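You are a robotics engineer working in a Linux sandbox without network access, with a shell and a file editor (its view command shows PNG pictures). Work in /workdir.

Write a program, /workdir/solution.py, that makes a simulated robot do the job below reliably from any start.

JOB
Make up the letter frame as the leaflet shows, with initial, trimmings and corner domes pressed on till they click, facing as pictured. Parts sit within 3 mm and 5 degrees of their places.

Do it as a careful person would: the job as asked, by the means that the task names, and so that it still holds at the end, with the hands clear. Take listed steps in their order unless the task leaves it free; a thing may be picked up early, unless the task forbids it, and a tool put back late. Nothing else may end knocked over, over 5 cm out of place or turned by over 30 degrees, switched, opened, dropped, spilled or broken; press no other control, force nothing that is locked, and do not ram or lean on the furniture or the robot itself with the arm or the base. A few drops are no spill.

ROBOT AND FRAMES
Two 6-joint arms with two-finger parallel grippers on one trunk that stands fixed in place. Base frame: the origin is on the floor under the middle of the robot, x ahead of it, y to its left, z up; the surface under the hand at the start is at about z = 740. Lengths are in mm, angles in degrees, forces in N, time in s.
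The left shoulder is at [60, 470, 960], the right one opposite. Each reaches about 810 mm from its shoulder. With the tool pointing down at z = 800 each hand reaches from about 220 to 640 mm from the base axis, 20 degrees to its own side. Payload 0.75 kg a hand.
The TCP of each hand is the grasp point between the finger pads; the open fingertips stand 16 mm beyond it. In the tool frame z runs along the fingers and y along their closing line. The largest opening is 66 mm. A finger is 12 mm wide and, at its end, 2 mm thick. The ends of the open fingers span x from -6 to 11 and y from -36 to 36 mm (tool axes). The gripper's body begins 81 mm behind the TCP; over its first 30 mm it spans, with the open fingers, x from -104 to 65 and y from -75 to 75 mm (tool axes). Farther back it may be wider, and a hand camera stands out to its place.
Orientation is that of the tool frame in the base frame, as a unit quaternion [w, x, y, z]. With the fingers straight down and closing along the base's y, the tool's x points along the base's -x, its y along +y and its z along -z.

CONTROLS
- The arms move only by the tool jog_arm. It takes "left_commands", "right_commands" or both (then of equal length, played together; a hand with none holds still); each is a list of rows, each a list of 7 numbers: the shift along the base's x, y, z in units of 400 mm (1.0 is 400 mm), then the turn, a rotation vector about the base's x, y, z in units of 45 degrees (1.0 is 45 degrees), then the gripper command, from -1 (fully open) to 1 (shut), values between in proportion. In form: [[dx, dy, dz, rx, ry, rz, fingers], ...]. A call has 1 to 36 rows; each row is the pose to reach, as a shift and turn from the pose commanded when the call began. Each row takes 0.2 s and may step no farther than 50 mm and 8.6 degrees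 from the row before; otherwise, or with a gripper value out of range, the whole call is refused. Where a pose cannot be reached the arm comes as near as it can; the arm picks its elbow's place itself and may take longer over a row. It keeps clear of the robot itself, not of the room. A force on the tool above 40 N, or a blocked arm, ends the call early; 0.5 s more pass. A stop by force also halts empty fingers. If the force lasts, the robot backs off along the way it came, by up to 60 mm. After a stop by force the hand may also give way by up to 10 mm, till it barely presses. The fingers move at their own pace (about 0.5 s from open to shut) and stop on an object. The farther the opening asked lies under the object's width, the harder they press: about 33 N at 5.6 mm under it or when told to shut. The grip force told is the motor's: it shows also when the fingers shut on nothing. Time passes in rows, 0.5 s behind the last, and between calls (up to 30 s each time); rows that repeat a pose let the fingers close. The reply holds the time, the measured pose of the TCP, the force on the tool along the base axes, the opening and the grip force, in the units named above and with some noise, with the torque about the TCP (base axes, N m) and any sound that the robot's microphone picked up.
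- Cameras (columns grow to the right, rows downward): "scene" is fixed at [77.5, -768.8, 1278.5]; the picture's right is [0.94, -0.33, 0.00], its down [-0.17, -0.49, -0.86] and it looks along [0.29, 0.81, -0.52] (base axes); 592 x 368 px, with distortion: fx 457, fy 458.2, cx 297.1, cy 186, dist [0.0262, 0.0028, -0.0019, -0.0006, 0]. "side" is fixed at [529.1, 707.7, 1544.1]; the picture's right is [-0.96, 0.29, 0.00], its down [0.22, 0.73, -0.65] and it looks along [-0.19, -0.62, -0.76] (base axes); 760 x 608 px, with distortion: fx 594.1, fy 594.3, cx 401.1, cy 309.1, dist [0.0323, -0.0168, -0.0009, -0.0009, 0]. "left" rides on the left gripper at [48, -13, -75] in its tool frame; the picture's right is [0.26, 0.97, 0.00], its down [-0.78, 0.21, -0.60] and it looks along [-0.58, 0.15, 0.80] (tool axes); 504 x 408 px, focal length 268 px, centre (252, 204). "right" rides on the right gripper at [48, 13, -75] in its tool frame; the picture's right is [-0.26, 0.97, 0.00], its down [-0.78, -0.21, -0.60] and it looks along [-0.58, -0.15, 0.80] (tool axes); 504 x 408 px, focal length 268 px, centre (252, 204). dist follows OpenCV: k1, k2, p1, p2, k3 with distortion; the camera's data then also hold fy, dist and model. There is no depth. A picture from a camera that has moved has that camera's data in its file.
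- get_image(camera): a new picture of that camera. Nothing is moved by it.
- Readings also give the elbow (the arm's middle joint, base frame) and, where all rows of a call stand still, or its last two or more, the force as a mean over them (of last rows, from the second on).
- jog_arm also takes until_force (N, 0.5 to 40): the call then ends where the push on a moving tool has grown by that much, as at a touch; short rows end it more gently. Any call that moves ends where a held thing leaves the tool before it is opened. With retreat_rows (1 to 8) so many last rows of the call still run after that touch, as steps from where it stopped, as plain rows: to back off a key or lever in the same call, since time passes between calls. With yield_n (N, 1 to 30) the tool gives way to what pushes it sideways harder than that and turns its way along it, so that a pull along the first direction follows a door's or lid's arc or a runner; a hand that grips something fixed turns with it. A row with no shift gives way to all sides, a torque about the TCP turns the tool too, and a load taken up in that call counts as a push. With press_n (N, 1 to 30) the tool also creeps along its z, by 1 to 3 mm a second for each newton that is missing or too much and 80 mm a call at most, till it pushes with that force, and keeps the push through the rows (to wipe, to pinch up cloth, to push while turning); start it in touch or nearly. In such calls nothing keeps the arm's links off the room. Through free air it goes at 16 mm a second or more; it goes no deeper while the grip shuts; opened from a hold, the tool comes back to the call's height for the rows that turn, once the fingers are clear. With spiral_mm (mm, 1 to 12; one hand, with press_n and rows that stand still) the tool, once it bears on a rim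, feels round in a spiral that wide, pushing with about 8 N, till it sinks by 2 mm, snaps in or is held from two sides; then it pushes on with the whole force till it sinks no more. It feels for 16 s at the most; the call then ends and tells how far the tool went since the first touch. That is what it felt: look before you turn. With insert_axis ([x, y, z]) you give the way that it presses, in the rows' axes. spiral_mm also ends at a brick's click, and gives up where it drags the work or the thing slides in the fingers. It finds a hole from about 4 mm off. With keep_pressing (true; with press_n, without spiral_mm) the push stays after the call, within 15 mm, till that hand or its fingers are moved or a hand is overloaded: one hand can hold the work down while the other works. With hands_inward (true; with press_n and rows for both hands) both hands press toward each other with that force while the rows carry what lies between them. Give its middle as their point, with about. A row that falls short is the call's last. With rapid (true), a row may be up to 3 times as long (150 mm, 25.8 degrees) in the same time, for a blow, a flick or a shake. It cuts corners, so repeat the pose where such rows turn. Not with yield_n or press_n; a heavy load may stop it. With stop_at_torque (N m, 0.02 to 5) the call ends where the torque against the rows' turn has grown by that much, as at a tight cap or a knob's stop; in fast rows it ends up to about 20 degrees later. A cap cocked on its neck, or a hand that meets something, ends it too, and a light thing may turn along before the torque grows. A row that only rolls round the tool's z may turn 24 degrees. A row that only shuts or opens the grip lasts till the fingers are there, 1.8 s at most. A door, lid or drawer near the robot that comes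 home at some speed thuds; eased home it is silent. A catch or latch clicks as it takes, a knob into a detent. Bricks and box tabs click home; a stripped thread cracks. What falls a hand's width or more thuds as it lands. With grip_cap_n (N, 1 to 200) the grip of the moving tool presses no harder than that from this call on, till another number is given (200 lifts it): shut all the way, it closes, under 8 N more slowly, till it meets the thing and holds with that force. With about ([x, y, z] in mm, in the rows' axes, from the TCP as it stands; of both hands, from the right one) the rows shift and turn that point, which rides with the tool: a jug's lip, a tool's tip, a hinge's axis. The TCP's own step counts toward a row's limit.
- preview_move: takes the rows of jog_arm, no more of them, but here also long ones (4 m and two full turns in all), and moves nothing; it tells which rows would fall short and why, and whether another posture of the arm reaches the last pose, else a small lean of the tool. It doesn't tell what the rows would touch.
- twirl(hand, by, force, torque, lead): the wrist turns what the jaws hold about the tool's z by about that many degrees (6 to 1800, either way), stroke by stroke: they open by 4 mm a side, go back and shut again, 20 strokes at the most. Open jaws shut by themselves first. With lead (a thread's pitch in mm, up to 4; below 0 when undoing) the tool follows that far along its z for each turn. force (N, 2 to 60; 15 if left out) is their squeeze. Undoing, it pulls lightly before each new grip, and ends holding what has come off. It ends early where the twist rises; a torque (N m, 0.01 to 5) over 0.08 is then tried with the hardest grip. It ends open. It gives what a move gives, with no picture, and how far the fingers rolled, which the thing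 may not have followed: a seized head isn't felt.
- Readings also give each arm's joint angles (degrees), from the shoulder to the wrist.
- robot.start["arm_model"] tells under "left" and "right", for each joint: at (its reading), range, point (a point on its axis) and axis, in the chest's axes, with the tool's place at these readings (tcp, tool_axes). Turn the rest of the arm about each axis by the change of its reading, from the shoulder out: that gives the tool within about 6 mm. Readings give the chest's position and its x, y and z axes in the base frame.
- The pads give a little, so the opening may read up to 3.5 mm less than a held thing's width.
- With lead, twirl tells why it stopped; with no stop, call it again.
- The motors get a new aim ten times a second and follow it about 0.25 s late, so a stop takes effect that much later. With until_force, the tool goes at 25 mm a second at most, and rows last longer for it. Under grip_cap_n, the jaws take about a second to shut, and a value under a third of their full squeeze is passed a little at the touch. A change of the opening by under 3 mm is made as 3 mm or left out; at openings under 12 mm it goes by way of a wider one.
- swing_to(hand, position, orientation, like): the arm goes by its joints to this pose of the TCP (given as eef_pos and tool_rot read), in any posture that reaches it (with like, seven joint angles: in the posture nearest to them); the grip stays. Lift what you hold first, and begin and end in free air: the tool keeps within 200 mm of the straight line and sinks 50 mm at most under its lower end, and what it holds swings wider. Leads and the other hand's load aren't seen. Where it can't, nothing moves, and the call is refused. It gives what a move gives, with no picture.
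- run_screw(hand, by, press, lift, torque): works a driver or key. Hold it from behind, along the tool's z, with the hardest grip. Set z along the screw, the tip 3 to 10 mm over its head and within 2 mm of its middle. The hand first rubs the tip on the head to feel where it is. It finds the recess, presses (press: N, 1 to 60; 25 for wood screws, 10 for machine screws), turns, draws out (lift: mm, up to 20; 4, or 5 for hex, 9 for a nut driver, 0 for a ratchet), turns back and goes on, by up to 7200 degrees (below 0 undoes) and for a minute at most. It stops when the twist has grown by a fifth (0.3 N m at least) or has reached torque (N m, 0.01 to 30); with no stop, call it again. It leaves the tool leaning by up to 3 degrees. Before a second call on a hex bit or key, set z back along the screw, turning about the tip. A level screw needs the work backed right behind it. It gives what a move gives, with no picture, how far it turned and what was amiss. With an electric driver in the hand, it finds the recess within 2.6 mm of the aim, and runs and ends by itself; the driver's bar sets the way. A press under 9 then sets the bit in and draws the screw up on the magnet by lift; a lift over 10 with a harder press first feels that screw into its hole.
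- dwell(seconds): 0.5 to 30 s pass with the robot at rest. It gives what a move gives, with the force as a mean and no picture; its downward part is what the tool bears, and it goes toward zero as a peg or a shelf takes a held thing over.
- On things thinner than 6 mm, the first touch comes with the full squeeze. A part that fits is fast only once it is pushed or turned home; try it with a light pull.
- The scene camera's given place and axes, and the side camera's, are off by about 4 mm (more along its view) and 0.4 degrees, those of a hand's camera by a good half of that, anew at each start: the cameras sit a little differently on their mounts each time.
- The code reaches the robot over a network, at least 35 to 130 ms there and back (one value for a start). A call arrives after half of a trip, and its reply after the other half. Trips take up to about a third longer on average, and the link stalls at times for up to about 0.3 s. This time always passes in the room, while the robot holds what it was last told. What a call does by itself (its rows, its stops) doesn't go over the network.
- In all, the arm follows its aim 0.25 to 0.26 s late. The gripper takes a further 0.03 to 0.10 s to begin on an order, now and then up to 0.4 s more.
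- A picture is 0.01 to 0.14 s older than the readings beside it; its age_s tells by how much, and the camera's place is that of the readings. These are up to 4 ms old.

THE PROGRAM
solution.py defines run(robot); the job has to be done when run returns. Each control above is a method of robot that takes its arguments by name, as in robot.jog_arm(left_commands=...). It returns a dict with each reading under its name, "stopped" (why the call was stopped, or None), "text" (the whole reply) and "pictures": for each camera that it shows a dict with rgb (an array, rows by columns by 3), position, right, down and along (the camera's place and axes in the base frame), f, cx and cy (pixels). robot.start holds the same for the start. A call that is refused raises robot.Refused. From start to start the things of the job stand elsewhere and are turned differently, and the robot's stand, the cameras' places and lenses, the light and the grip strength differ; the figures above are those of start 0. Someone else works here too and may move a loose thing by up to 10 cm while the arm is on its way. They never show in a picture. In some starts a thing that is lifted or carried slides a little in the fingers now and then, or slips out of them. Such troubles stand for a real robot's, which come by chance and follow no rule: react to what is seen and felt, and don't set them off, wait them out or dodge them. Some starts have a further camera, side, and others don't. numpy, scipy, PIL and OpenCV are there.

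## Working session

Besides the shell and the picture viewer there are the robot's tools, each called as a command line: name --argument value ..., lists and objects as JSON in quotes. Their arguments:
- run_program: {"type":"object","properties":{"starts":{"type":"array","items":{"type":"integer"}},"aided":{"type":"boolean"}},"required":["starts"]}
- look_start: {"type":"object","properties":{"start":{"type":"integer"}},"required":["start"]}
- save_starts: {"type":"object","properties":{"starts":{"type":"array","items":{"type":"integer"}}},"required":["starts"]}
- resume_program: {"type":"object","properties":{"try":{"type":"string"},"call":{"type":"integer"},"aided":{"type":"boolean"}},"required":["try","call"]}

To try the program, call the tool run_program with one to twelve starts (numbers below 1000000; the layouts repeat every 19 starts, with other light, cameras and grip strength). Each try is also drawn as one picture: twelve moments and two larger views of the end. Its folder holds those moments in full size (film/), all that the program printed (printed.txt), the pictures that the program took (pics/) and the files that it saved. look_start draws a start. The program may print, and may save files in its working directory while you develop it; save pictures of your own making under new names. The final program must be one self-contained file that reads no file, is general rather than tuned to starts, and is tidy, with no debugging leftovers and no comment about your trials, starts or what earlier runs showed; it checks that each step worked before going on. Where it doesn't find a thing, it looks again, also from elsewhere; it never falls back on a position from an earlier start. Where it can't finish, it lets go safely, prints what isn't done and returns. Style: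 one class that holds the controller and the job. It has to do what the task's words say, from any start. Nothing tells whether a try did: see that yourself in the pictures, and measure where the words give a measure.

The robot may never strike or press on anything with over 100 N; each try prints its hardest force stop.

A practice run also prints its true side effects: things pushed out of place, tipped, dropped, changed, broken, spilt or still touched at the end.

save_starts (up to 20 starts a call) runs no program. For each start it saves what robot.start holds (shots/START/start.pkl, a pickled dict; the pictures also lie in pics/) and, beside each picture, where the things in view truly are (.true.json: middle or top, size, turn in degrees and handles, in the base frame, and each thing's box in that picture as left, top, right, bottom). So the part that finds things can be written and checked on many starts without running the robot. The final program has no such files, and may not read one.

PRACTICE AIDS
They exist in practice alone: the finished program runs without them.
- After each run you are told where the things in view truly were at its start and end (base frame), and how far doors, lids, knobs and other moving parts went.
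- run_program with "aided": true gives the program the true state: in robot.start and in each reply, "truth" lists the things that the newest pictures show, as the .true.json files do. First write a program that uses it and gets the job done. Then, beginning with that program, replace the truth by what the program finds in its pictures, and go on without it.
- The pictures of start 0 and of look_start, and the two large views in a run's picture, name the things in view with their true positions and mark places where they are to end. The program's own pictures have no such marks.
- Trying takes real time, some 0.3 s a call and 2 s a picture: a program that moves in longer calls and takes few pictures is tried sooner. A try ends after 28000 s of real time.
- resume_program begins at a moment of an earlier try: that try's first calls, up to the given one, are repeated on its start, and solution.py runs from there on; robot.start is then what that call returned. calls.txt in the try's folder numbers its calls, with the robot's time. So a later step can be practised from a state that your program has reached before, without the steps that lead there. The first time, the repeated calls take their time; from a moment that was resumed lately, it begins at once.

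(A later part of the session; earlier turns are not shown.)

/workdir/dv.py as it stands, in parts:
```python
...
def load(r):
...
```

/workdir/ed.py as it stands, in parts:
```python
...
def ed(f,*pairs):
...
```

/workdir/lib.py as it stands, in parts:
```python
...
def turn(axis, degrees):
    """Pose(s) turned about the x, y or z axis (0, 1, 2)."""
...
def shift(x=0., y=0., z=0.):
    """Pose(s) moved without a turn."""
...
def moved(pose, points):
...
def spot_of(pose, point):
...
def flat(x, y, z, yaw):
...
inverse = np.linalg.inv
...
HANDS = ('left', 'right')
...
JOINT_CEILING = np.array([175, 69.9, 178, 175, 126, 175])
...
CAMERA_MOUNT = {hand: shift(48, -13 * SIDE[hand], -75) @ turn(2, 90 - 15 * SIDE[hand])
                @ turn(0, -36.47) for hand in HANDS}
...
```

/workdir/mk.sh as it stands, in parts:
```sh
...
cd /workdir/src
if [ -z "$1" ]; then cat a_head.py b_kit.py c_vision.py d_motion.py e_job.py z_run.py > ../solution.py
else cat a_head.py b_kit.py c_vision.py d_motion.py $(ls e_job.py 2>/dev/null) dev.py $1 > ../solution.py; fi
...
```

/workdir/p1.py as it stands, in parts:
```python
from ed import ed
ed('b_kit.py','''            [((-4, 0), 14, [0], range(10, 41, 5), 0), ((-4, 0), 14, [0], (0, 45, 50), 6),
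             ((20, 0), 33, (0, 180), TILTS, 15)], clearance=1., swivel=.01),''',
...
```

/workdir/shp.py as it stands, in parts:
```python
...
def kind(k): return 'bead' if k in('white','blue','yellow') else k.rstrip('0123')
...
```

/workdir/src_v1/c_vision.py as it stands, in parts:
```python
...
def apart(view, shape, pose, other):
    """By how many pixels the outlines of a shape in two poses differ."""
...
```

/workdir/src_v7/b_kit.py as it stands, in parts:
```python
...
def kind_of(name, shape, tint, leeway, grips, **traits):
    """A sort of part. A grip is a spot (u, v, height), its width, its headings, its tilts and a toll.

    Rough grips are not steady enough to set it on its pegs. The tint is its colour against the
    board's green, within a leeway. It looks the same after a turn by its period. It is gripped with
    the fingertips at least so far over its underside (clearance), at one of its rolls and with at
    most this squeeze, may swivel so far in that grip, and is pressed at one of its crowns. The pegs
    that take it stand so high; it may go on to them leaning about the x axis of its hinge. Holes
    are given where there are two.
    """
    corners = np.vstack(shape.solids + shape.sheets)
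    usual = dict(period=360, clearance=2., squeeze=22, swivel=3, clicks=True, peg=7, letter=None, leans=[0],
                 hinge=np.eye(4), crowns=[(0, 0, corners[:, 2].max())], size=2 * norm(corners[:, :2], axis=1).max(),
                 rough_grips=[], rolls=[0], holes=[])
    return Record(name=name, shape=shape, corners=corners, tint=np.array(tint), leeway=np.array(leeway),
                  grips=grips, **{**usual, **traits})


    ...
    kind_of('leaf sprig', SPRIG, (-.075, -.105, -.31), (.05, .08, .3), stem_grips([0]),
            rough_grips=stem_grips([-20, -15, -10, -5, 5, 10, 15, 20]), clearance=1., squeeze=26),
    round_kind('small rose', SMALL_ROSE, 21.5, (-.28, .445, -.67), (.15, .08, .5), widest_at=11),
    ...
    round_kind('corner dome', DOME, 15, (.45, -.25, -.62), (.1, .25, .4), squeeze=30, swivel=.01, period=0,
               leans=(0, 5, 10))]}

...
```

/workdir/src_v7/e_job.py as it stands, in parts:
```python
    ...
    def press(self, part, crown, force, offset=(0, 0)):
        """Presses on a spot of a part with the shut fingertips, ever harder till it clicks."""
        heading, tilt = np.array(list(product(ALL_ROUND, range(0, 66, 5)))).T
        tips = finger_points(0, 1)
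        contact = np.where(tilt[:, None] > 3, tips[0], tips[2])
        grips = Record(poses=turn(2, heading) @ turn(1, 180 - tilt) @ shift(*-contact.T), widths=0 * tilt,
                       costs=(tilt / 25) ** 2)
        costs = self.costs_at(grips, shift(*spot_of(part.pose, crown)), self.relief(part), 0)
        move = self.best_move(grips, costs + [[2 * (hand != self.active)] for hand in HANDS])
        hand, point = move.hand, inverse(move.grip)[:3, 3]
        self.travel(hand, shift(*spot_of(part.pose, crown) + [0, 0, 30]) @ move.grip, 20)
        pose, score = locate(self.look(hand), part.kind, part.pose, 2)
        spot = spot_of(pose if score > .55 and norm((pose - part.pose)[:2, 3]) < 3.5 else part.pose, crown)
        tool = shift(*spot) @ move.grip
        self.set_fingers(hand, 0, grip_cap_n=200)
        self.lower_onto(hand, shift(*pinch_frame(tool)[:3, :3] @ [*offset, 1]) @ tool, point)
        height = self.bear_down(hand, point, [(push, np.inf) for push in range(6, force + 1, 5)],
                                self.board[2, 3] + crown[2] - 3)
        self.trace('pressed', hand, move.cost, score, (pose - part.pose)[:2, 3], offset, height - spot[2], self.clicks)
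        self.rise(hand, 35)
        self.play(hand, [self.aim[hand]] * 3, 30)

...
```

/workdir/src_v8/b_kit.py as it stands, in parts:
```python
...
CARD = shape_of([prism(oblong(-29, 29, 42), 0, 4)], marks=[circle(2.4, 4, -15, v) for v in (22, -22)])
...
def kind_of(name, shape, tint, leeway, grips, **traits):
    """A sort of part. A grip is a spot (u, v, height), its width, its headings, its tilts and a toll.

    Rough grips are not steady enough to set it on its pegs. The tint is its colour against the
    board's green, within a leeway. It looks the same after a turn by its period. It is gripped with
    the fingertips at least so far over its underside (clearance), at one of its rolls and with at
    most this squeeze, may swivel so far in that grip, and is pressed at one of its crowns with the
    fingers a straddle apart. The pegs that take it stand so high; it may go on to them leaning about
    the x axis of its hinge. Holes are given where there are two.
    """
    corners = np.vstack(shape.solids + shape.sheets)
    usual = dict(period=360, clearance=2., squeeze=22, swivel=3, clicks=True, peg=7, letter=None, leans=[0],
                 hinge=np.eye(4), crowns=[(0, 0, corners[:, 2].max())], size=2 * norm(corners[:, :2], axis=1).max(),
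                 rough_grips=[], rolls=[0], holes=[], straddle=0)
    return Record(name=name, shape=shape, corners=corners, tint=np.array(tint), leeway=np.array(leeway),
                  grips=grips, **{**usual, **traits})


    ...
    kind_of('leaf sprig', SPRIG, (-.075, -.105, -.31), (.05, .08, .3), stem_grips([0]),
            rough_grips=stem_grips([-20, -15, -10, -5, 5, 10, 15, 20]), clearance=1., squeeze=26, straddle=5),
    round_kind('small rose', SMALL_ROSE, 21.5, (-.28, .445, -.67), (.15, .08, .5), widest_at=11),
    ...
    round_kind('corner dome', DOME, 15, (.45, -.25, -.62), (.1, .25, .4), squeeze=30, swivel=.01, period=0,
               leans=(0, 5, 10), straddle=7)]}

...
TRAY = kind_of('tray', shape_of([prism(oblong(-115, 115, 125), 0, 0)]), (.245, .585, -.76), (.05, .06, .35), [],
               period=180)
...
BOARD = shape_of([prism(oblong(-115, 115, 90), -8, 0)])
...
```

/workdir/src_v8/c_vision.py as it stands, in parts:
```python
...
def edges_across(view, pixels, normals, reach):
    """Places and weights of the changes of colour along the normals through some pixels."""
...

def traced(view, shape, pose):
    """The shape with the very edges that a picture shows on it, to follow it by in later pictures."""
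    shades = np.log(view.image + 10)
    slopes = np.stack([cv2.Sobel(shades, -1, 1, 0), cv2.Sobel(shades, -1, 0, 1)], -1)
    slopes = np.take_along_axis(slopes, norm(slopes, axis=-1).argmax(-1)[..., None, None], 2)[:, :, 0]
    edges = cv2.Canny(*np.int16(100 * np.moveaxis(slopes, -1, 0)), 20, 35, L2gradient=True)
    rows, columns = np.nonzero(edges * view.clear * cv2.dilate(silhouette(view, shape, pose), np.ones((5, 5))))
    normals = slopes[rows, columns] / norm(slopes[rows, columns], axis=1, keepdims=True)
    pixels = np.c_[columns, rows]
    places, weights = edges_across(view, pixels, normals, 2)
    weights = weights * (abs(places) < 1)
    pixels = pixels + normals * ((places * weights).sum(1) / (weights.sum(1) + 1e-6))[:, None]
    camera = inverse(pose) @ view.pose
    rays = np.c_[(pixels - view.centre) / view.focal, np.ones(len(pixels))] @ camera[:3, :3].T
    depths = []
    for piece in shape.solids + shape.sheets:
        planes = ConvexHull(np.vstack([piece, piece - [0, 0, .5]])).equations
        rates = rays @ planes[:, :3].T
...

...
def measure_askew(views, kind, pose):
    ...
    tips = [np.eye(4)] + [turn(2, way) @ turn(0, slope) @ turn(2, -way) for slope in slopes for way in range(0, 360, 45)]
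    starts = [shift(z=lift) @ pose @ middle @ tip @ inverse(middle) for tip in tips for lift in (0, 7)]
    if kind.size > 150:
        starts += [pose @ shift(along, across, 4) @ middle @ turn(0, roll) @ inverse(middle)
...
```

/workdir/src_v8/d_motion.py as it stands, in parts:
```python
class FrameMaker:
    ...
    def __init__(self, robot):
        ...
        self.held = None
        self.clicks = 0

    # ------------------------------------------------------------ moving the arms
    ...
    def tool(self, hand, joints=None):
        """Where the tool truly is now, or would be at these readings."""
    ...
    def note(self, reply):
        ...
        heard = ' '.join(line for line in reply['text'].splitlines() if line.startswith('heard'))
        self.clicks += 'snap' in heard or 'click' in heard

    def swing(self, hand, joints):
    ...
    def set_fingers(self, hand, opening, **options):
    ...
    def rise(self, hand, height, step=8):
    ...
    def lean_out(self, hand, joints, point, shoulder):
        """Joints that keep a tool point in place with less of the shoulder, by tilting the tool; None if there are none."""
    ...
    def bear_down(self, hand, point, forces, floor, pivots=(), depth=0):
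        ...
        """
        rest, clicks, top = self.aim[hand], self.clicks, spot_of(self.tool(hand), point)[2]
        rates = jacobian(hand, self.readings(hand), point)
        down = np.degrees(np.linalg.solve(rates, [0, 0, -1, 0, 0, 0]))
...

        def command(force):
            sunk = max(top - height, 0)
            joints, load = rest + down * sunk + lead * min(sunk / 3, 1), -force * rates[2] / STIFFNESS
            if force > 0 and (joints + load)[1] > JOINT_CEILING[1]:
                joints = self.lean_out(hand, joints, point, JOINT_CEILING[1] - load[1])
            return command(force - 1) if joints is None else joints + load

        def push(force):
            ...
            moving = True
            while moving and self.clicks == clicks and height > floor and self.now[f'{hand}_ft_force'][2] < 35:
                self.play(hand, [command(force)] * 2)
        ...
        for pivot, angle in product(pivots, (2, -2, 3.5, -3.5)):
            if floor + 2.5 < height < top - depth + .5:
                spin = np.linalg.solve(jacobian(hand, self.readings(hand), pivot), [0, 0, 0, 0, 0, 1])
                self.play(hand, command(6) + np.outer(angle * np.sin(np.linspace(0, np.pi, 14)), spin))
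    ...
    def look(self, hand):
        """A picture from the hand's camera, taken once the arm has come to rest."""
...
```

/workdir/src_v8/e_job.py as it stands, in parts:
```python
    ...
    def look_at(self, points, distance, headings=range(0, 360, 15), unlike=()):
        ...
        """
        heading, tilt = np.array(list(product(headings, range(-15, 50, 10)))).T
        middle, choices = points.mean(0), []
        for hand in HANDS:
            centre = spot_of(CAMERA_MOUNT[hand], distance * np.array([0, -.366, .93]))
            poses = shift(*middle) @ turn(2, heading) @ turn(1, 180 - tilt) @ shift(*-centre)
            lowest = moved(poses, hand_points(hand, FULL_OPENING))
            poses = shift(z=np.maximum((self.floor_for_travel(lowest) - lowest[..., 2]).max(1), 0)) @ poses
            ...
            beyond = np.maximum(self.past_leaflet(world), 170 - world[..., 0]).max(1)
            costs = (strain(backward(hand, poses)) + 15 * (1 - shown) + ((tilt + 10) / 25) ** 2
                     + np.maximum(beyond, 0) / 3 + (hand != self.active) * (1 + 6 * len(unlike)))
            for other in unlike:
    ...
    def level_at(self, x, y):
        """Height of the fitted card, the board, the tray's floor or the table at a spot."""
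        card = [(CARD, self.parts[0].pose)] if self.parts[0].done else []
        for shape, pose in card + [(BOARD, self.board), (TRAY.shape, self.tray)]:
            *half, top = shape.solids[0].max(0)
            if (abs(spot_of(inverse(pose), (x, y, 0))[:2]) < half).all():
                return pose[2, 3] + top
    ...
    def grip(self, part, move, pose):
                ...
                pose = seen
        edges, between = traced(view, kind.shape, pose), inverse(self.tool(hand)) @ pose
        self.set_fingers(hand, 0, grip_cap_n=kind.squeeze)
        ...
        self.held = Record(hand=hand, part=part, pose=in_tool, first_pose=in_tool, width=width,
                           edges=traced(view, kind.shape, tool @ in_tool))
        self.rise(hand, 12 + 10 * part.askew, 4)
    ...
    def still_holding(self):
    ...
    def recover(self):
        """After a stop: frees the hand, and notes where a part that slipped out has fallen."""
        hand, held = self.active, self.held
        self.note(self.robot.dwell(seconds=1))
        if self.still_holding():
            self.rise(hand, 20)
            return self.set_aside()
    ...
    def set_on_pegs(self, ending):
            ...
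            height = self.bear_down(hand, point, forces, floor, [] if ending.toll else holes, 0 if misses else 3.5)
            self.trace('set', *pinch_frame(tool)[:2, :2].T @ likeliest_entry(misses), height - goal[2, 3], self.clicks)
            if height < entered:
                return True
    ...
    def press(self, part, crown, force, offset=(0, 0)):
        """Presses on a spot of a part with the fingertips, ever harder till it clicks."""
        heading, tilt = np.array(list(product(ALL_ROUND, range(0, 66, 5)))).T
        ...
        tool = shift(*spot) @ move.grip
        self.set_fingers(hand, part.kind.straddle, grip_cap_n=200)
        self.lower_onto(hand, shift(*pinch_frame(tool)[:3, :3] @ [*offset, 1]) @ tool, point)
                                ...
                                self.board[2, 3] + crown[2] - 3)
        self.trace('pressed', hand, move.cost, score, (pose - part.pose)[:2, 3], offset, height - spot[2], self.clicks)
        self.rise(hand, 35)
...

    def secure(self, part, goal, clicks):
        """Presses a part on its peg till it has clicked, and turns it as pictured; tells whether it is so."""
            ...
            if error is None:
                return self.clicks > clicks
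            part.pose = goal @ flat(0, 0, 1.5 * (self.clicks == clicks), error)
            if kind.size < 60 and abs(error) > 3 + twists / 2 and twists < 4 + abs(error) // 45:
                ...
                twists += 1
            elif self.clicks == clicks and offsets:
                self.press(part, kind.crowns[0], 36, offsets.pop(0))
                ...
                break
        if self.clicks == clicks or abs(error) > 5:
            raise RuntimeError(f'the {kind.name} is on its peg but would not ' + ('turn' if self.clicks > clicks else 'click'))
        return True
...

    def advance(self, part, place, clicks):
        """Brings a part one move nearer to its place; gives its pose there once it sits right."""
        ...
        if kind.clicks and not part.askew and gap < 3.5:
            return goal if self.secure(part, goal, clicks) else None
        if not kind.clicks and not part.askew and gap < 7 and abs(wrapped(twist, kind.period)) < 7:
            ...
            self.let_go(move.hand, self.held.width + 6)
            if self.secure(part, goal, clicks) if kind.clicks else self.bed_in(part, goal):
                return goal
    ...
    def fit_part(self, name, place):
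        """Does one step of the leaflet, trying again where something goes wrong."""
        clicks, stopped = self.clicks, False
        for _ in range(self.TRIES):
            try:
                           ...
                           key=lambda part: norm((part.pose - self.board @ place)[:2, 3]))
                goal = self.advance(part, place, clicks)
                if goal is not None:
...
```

```bash
cd /workdir && python3 plans.py 18 11 5 > p1.txt 2>&1; python3 - <<'E'
from ed import ed
ed('b_kit.py',
'''    most this squeeze, may swivel so far in that grip, and is pressed at one of its crowns with the
    fingers a straddle apart. The pegs that take it stand so high; it may go on to them leaning about
    the x axis of its hinge. Holes are given where there are two.
''','''    most this squeeze, may swivel so far in that grip, and is pressed at one of its crowns. The pegs
    that take it stand so high; it may go on to them leaning about the x axis of its hinge. Holes
    are given where there are two.
''',
"rough_grips=[], rolls=[0], holes=[], straddle=0)","rough_grips=[], rolls=[0], holes=[])",
"clearance=1., squeeze=26, straddle=5),","clearance=1., squeeze=26),",
"leans=(0, 5, 10), straddle=7)]}","leans=(0, 5, 10))]}")
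ed('d_motion.py',
"        self.clicks = 0\n","        self.clicked = False\n",
"        self.clicks += 'snap' in heard or 'click' in heard\n","        self.clicked = 'snap' in heard or 'click' in heard or (self.clicked and 'pop' not in heard)\n",
"        rest, clicks, top = self.aim[hand], self.clicks, spot_of(self.tool(hand), point)[2]\n",
"        rest, top = self.aim[hand], spot_of(self.tool(hand), point)[2]\n",
'''        def command(force):
            sunk = max(top - height, 0)
''','''        def command(force):
            nonlocal rest
            sunk = max(top - height, 0)
''',
'''                joints = self.lean_out(hand, joints, point, JOINT_CEILING[1] - load[1])
            return command(force - 1) if joints is None else joints + load
''','''                leaning = self.lean_out(hand, joints, point, JOINT_CEILING[1] - load[1])
                if leaning is None:
                    return command(force - 1)
                rest, joints = rest + leaning - joints, leaning
            return joints + load
''',
"while moving and self.clicks == clicks and height > floor","while moving and not self.clicked and height > floor",
"            if floor + 2.5 < height < top - depth + .5:\n","            if floor + 2.5 < height < top - depth + .5 and not self.clicked:\n",
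'''                push(6)
''','''                height = spot_of(self.tool(hand), point)[2]
                push(6)
''')
ed('c_vision.py',
'''def traced(view, shape, pose):
    """The shape with the very edges that a picture shows on it, to follow it by in later pictures."""''',
'''def traced(view, twin, shape, pose):
    """The shape with the very edges that two pictures from one place both show on it, to follow it by."""''',
"    places, weights = edges_across(view, pixels, normals, 2)\n    weights = weights * (abs(places) < 1)",
"    places, weights = edges_across(twin, pixels, normals, 2)\n    weights = weights * (abs(places) < 1)",
'''    starts = [shift(z=lift) @ pose @ middle @ tip @ inverse(middle) for tip in tips for lift in (0, 7)]
''','''    ray = (views[0].pose - pose)[:3, 3]
    starts = [shift(*lift * ray / ray[2]) @ pose @ middle @ tip @ inverse(middle) for tip in tips for lift in (0, 7)]
''')
ed('e_job.py',
'''        """Presses on a spot of a part with the fingertips, ever harder till it clicks."""''',
'''        """Presses on a spot of a part with the shut fingertips, ever harder till it clicks."""''',
"self.set_fingers(hand, part.kind.straddle, grip_cap_n=200)","self.set_fingers(hand, 0, grip_cap_n=200)",
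"traced(view, kind.shape, pose), inverse","traced(view, self.look(hand), kind.shape, pose), inverse",
"edges=traced(view, kind.shape, tool @ in_tool))","edges=traced(view, self.look(hand), kind.shape, tool @ in_tool))",
'''        """Height of the fitted card, the board, the tray's floor or the table at a spot."""
        card = [(CARD, self.parts[0].pose)] if self.parts[0].done else []
        for shape, pose in card + [(BOARD, self.board), (TRAY.shape, self.tray)]:
            *half, top = shape.solids[0].max(0)
''','''        """Height of the fitted card or mouldings, the board, the tray's floor or the table at a spot."""
        fitted = [(part.kind.corners, part.pose) for part in self.parts if part.done and not part.kind.clicks]
        for corners, pose in fitted + [(BOARD.solids[0], self.board), (TRAY.corners, self.tray)]:
            *half, top = corners.max(0)
''',
'''        heading, tilt = np.array(list(product(headings, range(-15, 50, 10)))).T
        middle, choices = points.mean(0), []
        for hand in HANDS:
            centre = spot_of(CAMERA_MOUNT[hand], distance * np.array([0, -.366, .93]))
            poses = shift(*middle) @ turn(2, heading) @ turn(1, 180 - tilt) @ shift(*-centre)
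''','''        heading, tilt, farther = np.array(list(product(headings, range(-15, 50, 10), (0, .4, .9)))).T
        middle, choices = points.mean(0), []
        for hand in HANDS:
            centre = moved(CAMERA_MOUNT[hand], np.outer(distance * (1 + farther), [0, -.366, .93]))
            poses = shift(*middle) @ turn(2, heading) @ turn(1, 180 - tilt) @ shift(*-centre.T)
''',
"+ 15 * (1 - shown) + ((tilt + 10) / 25) ** 2\n","+ 15 * (1 - shown) + ((tilt + 10) / 25) ** 2 + 30 * farther\n",
'''        """After a stop: frees the hand, and notes where a part that slipped out has fallen."""''',
'''        """After a stop: frees the hand, and notes where a part that slipped out or clicked has been left."""''',
"        if self.still_holding():\n            self.rise(hand, 20)","        if self.still_holding() and not self.clicked:\n            self.rise(hand, 20)",
"height - goal[2, 3], self.clicks)\n            if height < entered:","height - goal[2, 3], self.clicked)\n            if height < entered or self.clicked:",
"height - spot[2], self.clicks)","height - spot[2], self.clicked)",
"    def secure(self, part, goal, clicks):","    def secure(self, part, goal):",
"                return self.clicks > clicks\n            part.pose = goal @ flat(0, 0, 1.5 * (self.clicks == clicks), error)",
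"                return self.clicked\n            part.pose = goal @ flat(0, 0, 0 if self.clicked else 1.5, error)",
"            elif self.clicks == clicks and offsets:","            elif offsets and not self.clicked:",
'''        if self.clicks == clicks or abs(error) > 5:
            raise RuntimeError(f'the {kind.name} is on its peg but would not ' + ('turn' if self.clicks > clicks else 'click'))''',
'''        if abs(error) > 5 or not self.clicked:
            raise RuntimeError(f'the {kind.name} is on its peg but would not ' + ('turn' if self.clicked else 'click'))''',
"    def advance(self, part, place, clicks):","    def advance(self, part, place):",
"return goal if self.secure(part, goal, clicks) else None","return goal if self.secure(part, goal) else None",
"if self.secure(part, goal, clicks) if kind.clicks","if self.secure(part, goal) if kind.clicks",
"        clicks, stopped = self.clicks, False\n","        self.clicked = stopped = False\n",
"goal = self.advance(part, place, clicks)","goal = self.advance(part, place)")
E
grep -n 'clicks' src/*.py | grep -v '^src/e[0-9]\|^src/x' | cut -c1-160; cat plans.py; cat p1.txt | cut -c1-200
```

```text
src/b_kit.py:126:    usual = dict(period=360, clearance=2., squeeze=22, swivel=3, clicks=True, peg=7, letter=None, leans=[0],
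src/b_kit.py:149:                   period=180, squeeze=30, clicks=False, peg=19 - lap[0], leans=range(-28, 29, 4),
src/b_kit.py:156:            [((0, v, 0), 57.5, (90, 270), TILTS, 0) for v in range(-30, 31, 15)], clearance=-1., squeeze=12, clicks=False,
src/e_job.py:34:        fitted = [(part.kind.corners, part.pose) for part in self.parts if part.done and not part.kind.clicks]
src/e_job.py:259:            if early or lean == 0 or (abs(lean) <= 12 and not kind.clicks):
src/e_job.py:440:        top, home = over[2, 3], kind.clicks and kind.size < 60 and not ending.early
src/e_job.py:463:        """Presses on a spot of a part with the shut fingertips, ever harder till it clicks."""
src/e_job.py:570:        if kind.clicks and not part.askew and gap < 3.5:
src/e_job.py:572:        if not kind.clicks and not part.askew and gap < 7 and abs(wrapped(twist, kind.period)) < 7:
src/e_job.py:594:            if self.secure(part, goal) if kind.clicks else self.bed_in(part, goal):
from inst import *
import json
B={0:(437,70),1:(490,73),2:(532,66),3:(442,70),4:(547,64),5:(541,-74),6:(439,53),7:(493,80),8:(491,22),9:(488,68),10:(484,69),11:(589,17),12:(440,-30),13:(441,-19),14:(541,14),15:(543,17),16:(537,-22),17:(495,123),18:(593,76)}
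NAME=dict(large='large rose',small='small rose',medium='medium rose',dome='corner dome',sprig='leaf sprig',fly='butterfly',white='white bead',blue='blue bead',yellow='yellow bead')
ERR=dict(zip([12,11,5,9,2,0,2,14,0,12,14,16,0],pickle.load(open('errs.pkl','rb'))))
import glob
for d in sorted(glob.glob('runs/02[2-9]_*')):
    try: L=pickle.load(open(d+'/log.pkl','rb'))
    except Exception: continue
    k=int(d.split('start')[1])%19; B[k]=tuple(L['board'][:2,3]); ERR[k]=L['errors']
def scene(n):
    T={}
    for f in glob.glob(f'shots/{n}/pics/*.true.json'):
        j=json.load(open(f)); j=j if isinstance(j,list) else j.get('things') or list(j.values())[0]
        for t in j: T[(t['name'],*t['centre'])]=t
    M=[t for t in T.values() if t['name']=='corner dome']; c=np.mean([t['centre'] for t in M],0); tray=flat(c[0],c[1],744,M[0]['yaw'])@inverse(flat(332.5,-254,744,-97))
    b=FrameMaker.__new__(FrameMaker); b.board=flat(*B[n],748,-90); b.riser=None; b.active=None; b.parts=[]; b.errors=ERR.get(n,{h:np.zeros(30) for h in HANDS})
    def add(name,pose): b.parts.append(Record(kind=KINDS[name],pose=pose,done=False,regrips=0,suspect=False,askew=False,bad_grips=[]))
    for k,(x,y,a) in REF.items(): add(NAME[k.rstrip('0123')],tray@flat(x,y,744,dict(white=300,blue=30,yellow=40).get(k,a)-97))
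    for t in T.values():
        nm={'mount card':'card','dotted initial':'initial'}.get(t['name'],t['name'])
        if nm in('card','initial','long moulding','short moulding'): add(nm,flat(*t['centre'][:2],t['foot_top_z'][0],t['yaw']))
    b.tray=tray@flat(377,-259.5,744,-97); b.right_limit=moved(b.tray,TRAY_RIM.solids[0])[:,1].min()-10
    return b
if __name__=='__main__':
  for n in map(int,sys.argv[1:]) if sys.argv[1:] else range(19):
    b=scene(n); o=f'{n:2d} '; t=time.time()
    for name,*pl in STEPS:
        place=flat(*pl); L=[p for p in b.parts if p.kind.name==name and not p.done]
        if not L: o+=' ?'+name; continue
        part=min(L,key=lambda p:norm((p.pose-b.board@place)[:2,3])); o+=' '+''.join(w[0] for w in name.split())+':'
        if name=='card': b.riser=part.pose
        for i in range(3):
            m=b.plan(part,place); tl=180-slope_of(m.grip); o+=f"{m.hand[0].upper()}{'-' if m.grip[2,0]>1e-3 else ''}{tl:.0f}"+('>' if m.rest is not None else (f'l{slope_of(m.ending.lean):.0f}' if slope_of(m.ending.lean)>1 else '')+'e'*m.ending.early)
            if m.rest is None or m.cost>100: o+=f'({m.cost:.0f})' if m.cost>7 else ''; break
            part.pose=m.rest; part.regrips+=1
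        part.done=True; part.pose=b.board@place
    print(o,f'{time.time()-t:.0f}s',flush=True)
18  c:L0>L30 i:L35 yb:R0>L15 wb:R0>L20 bb:R40 lr:R0>L50(20) sr:R0>L40 mr:R0>R35 sr:R0>L20 lr:R5>L10 b:R-5>L30 ls:R25>L40 lm:L35l16e(30) lm:L-5 sm:L-10 sm:L0>R35 cd:R0>L30 cd:R55(25) cd:R5>L5 cd:R20 9s
11  c:L0>L45l4(9) i:R45(8) yb:R40 wb:R35 bb:R30 lr:R45 sr:R35 mr:R0>R30 sr:R20>L30 lr:R0>L20 b:R25>L35 ls:R40>L40(49) lm:L35l24e(44) lm:L20 sm:L-15 sm:L5>R35 cd:R0>L40 cd:R45 cd:R10>L5 cd:R10 6s
 5  c:R20 i:R-25 yb:R15 wb:R10 bb:R5 lr:R15 sr:R10 mr:R5 sr:R5>R25 lr:R25 b:R35 ls:R10 lm:L20>R30l4(10) lm:L25 sm:L25 sm:L20>R-5 cd:R0>L40 cd:R20 cd:R20 cd:R0 3s
```

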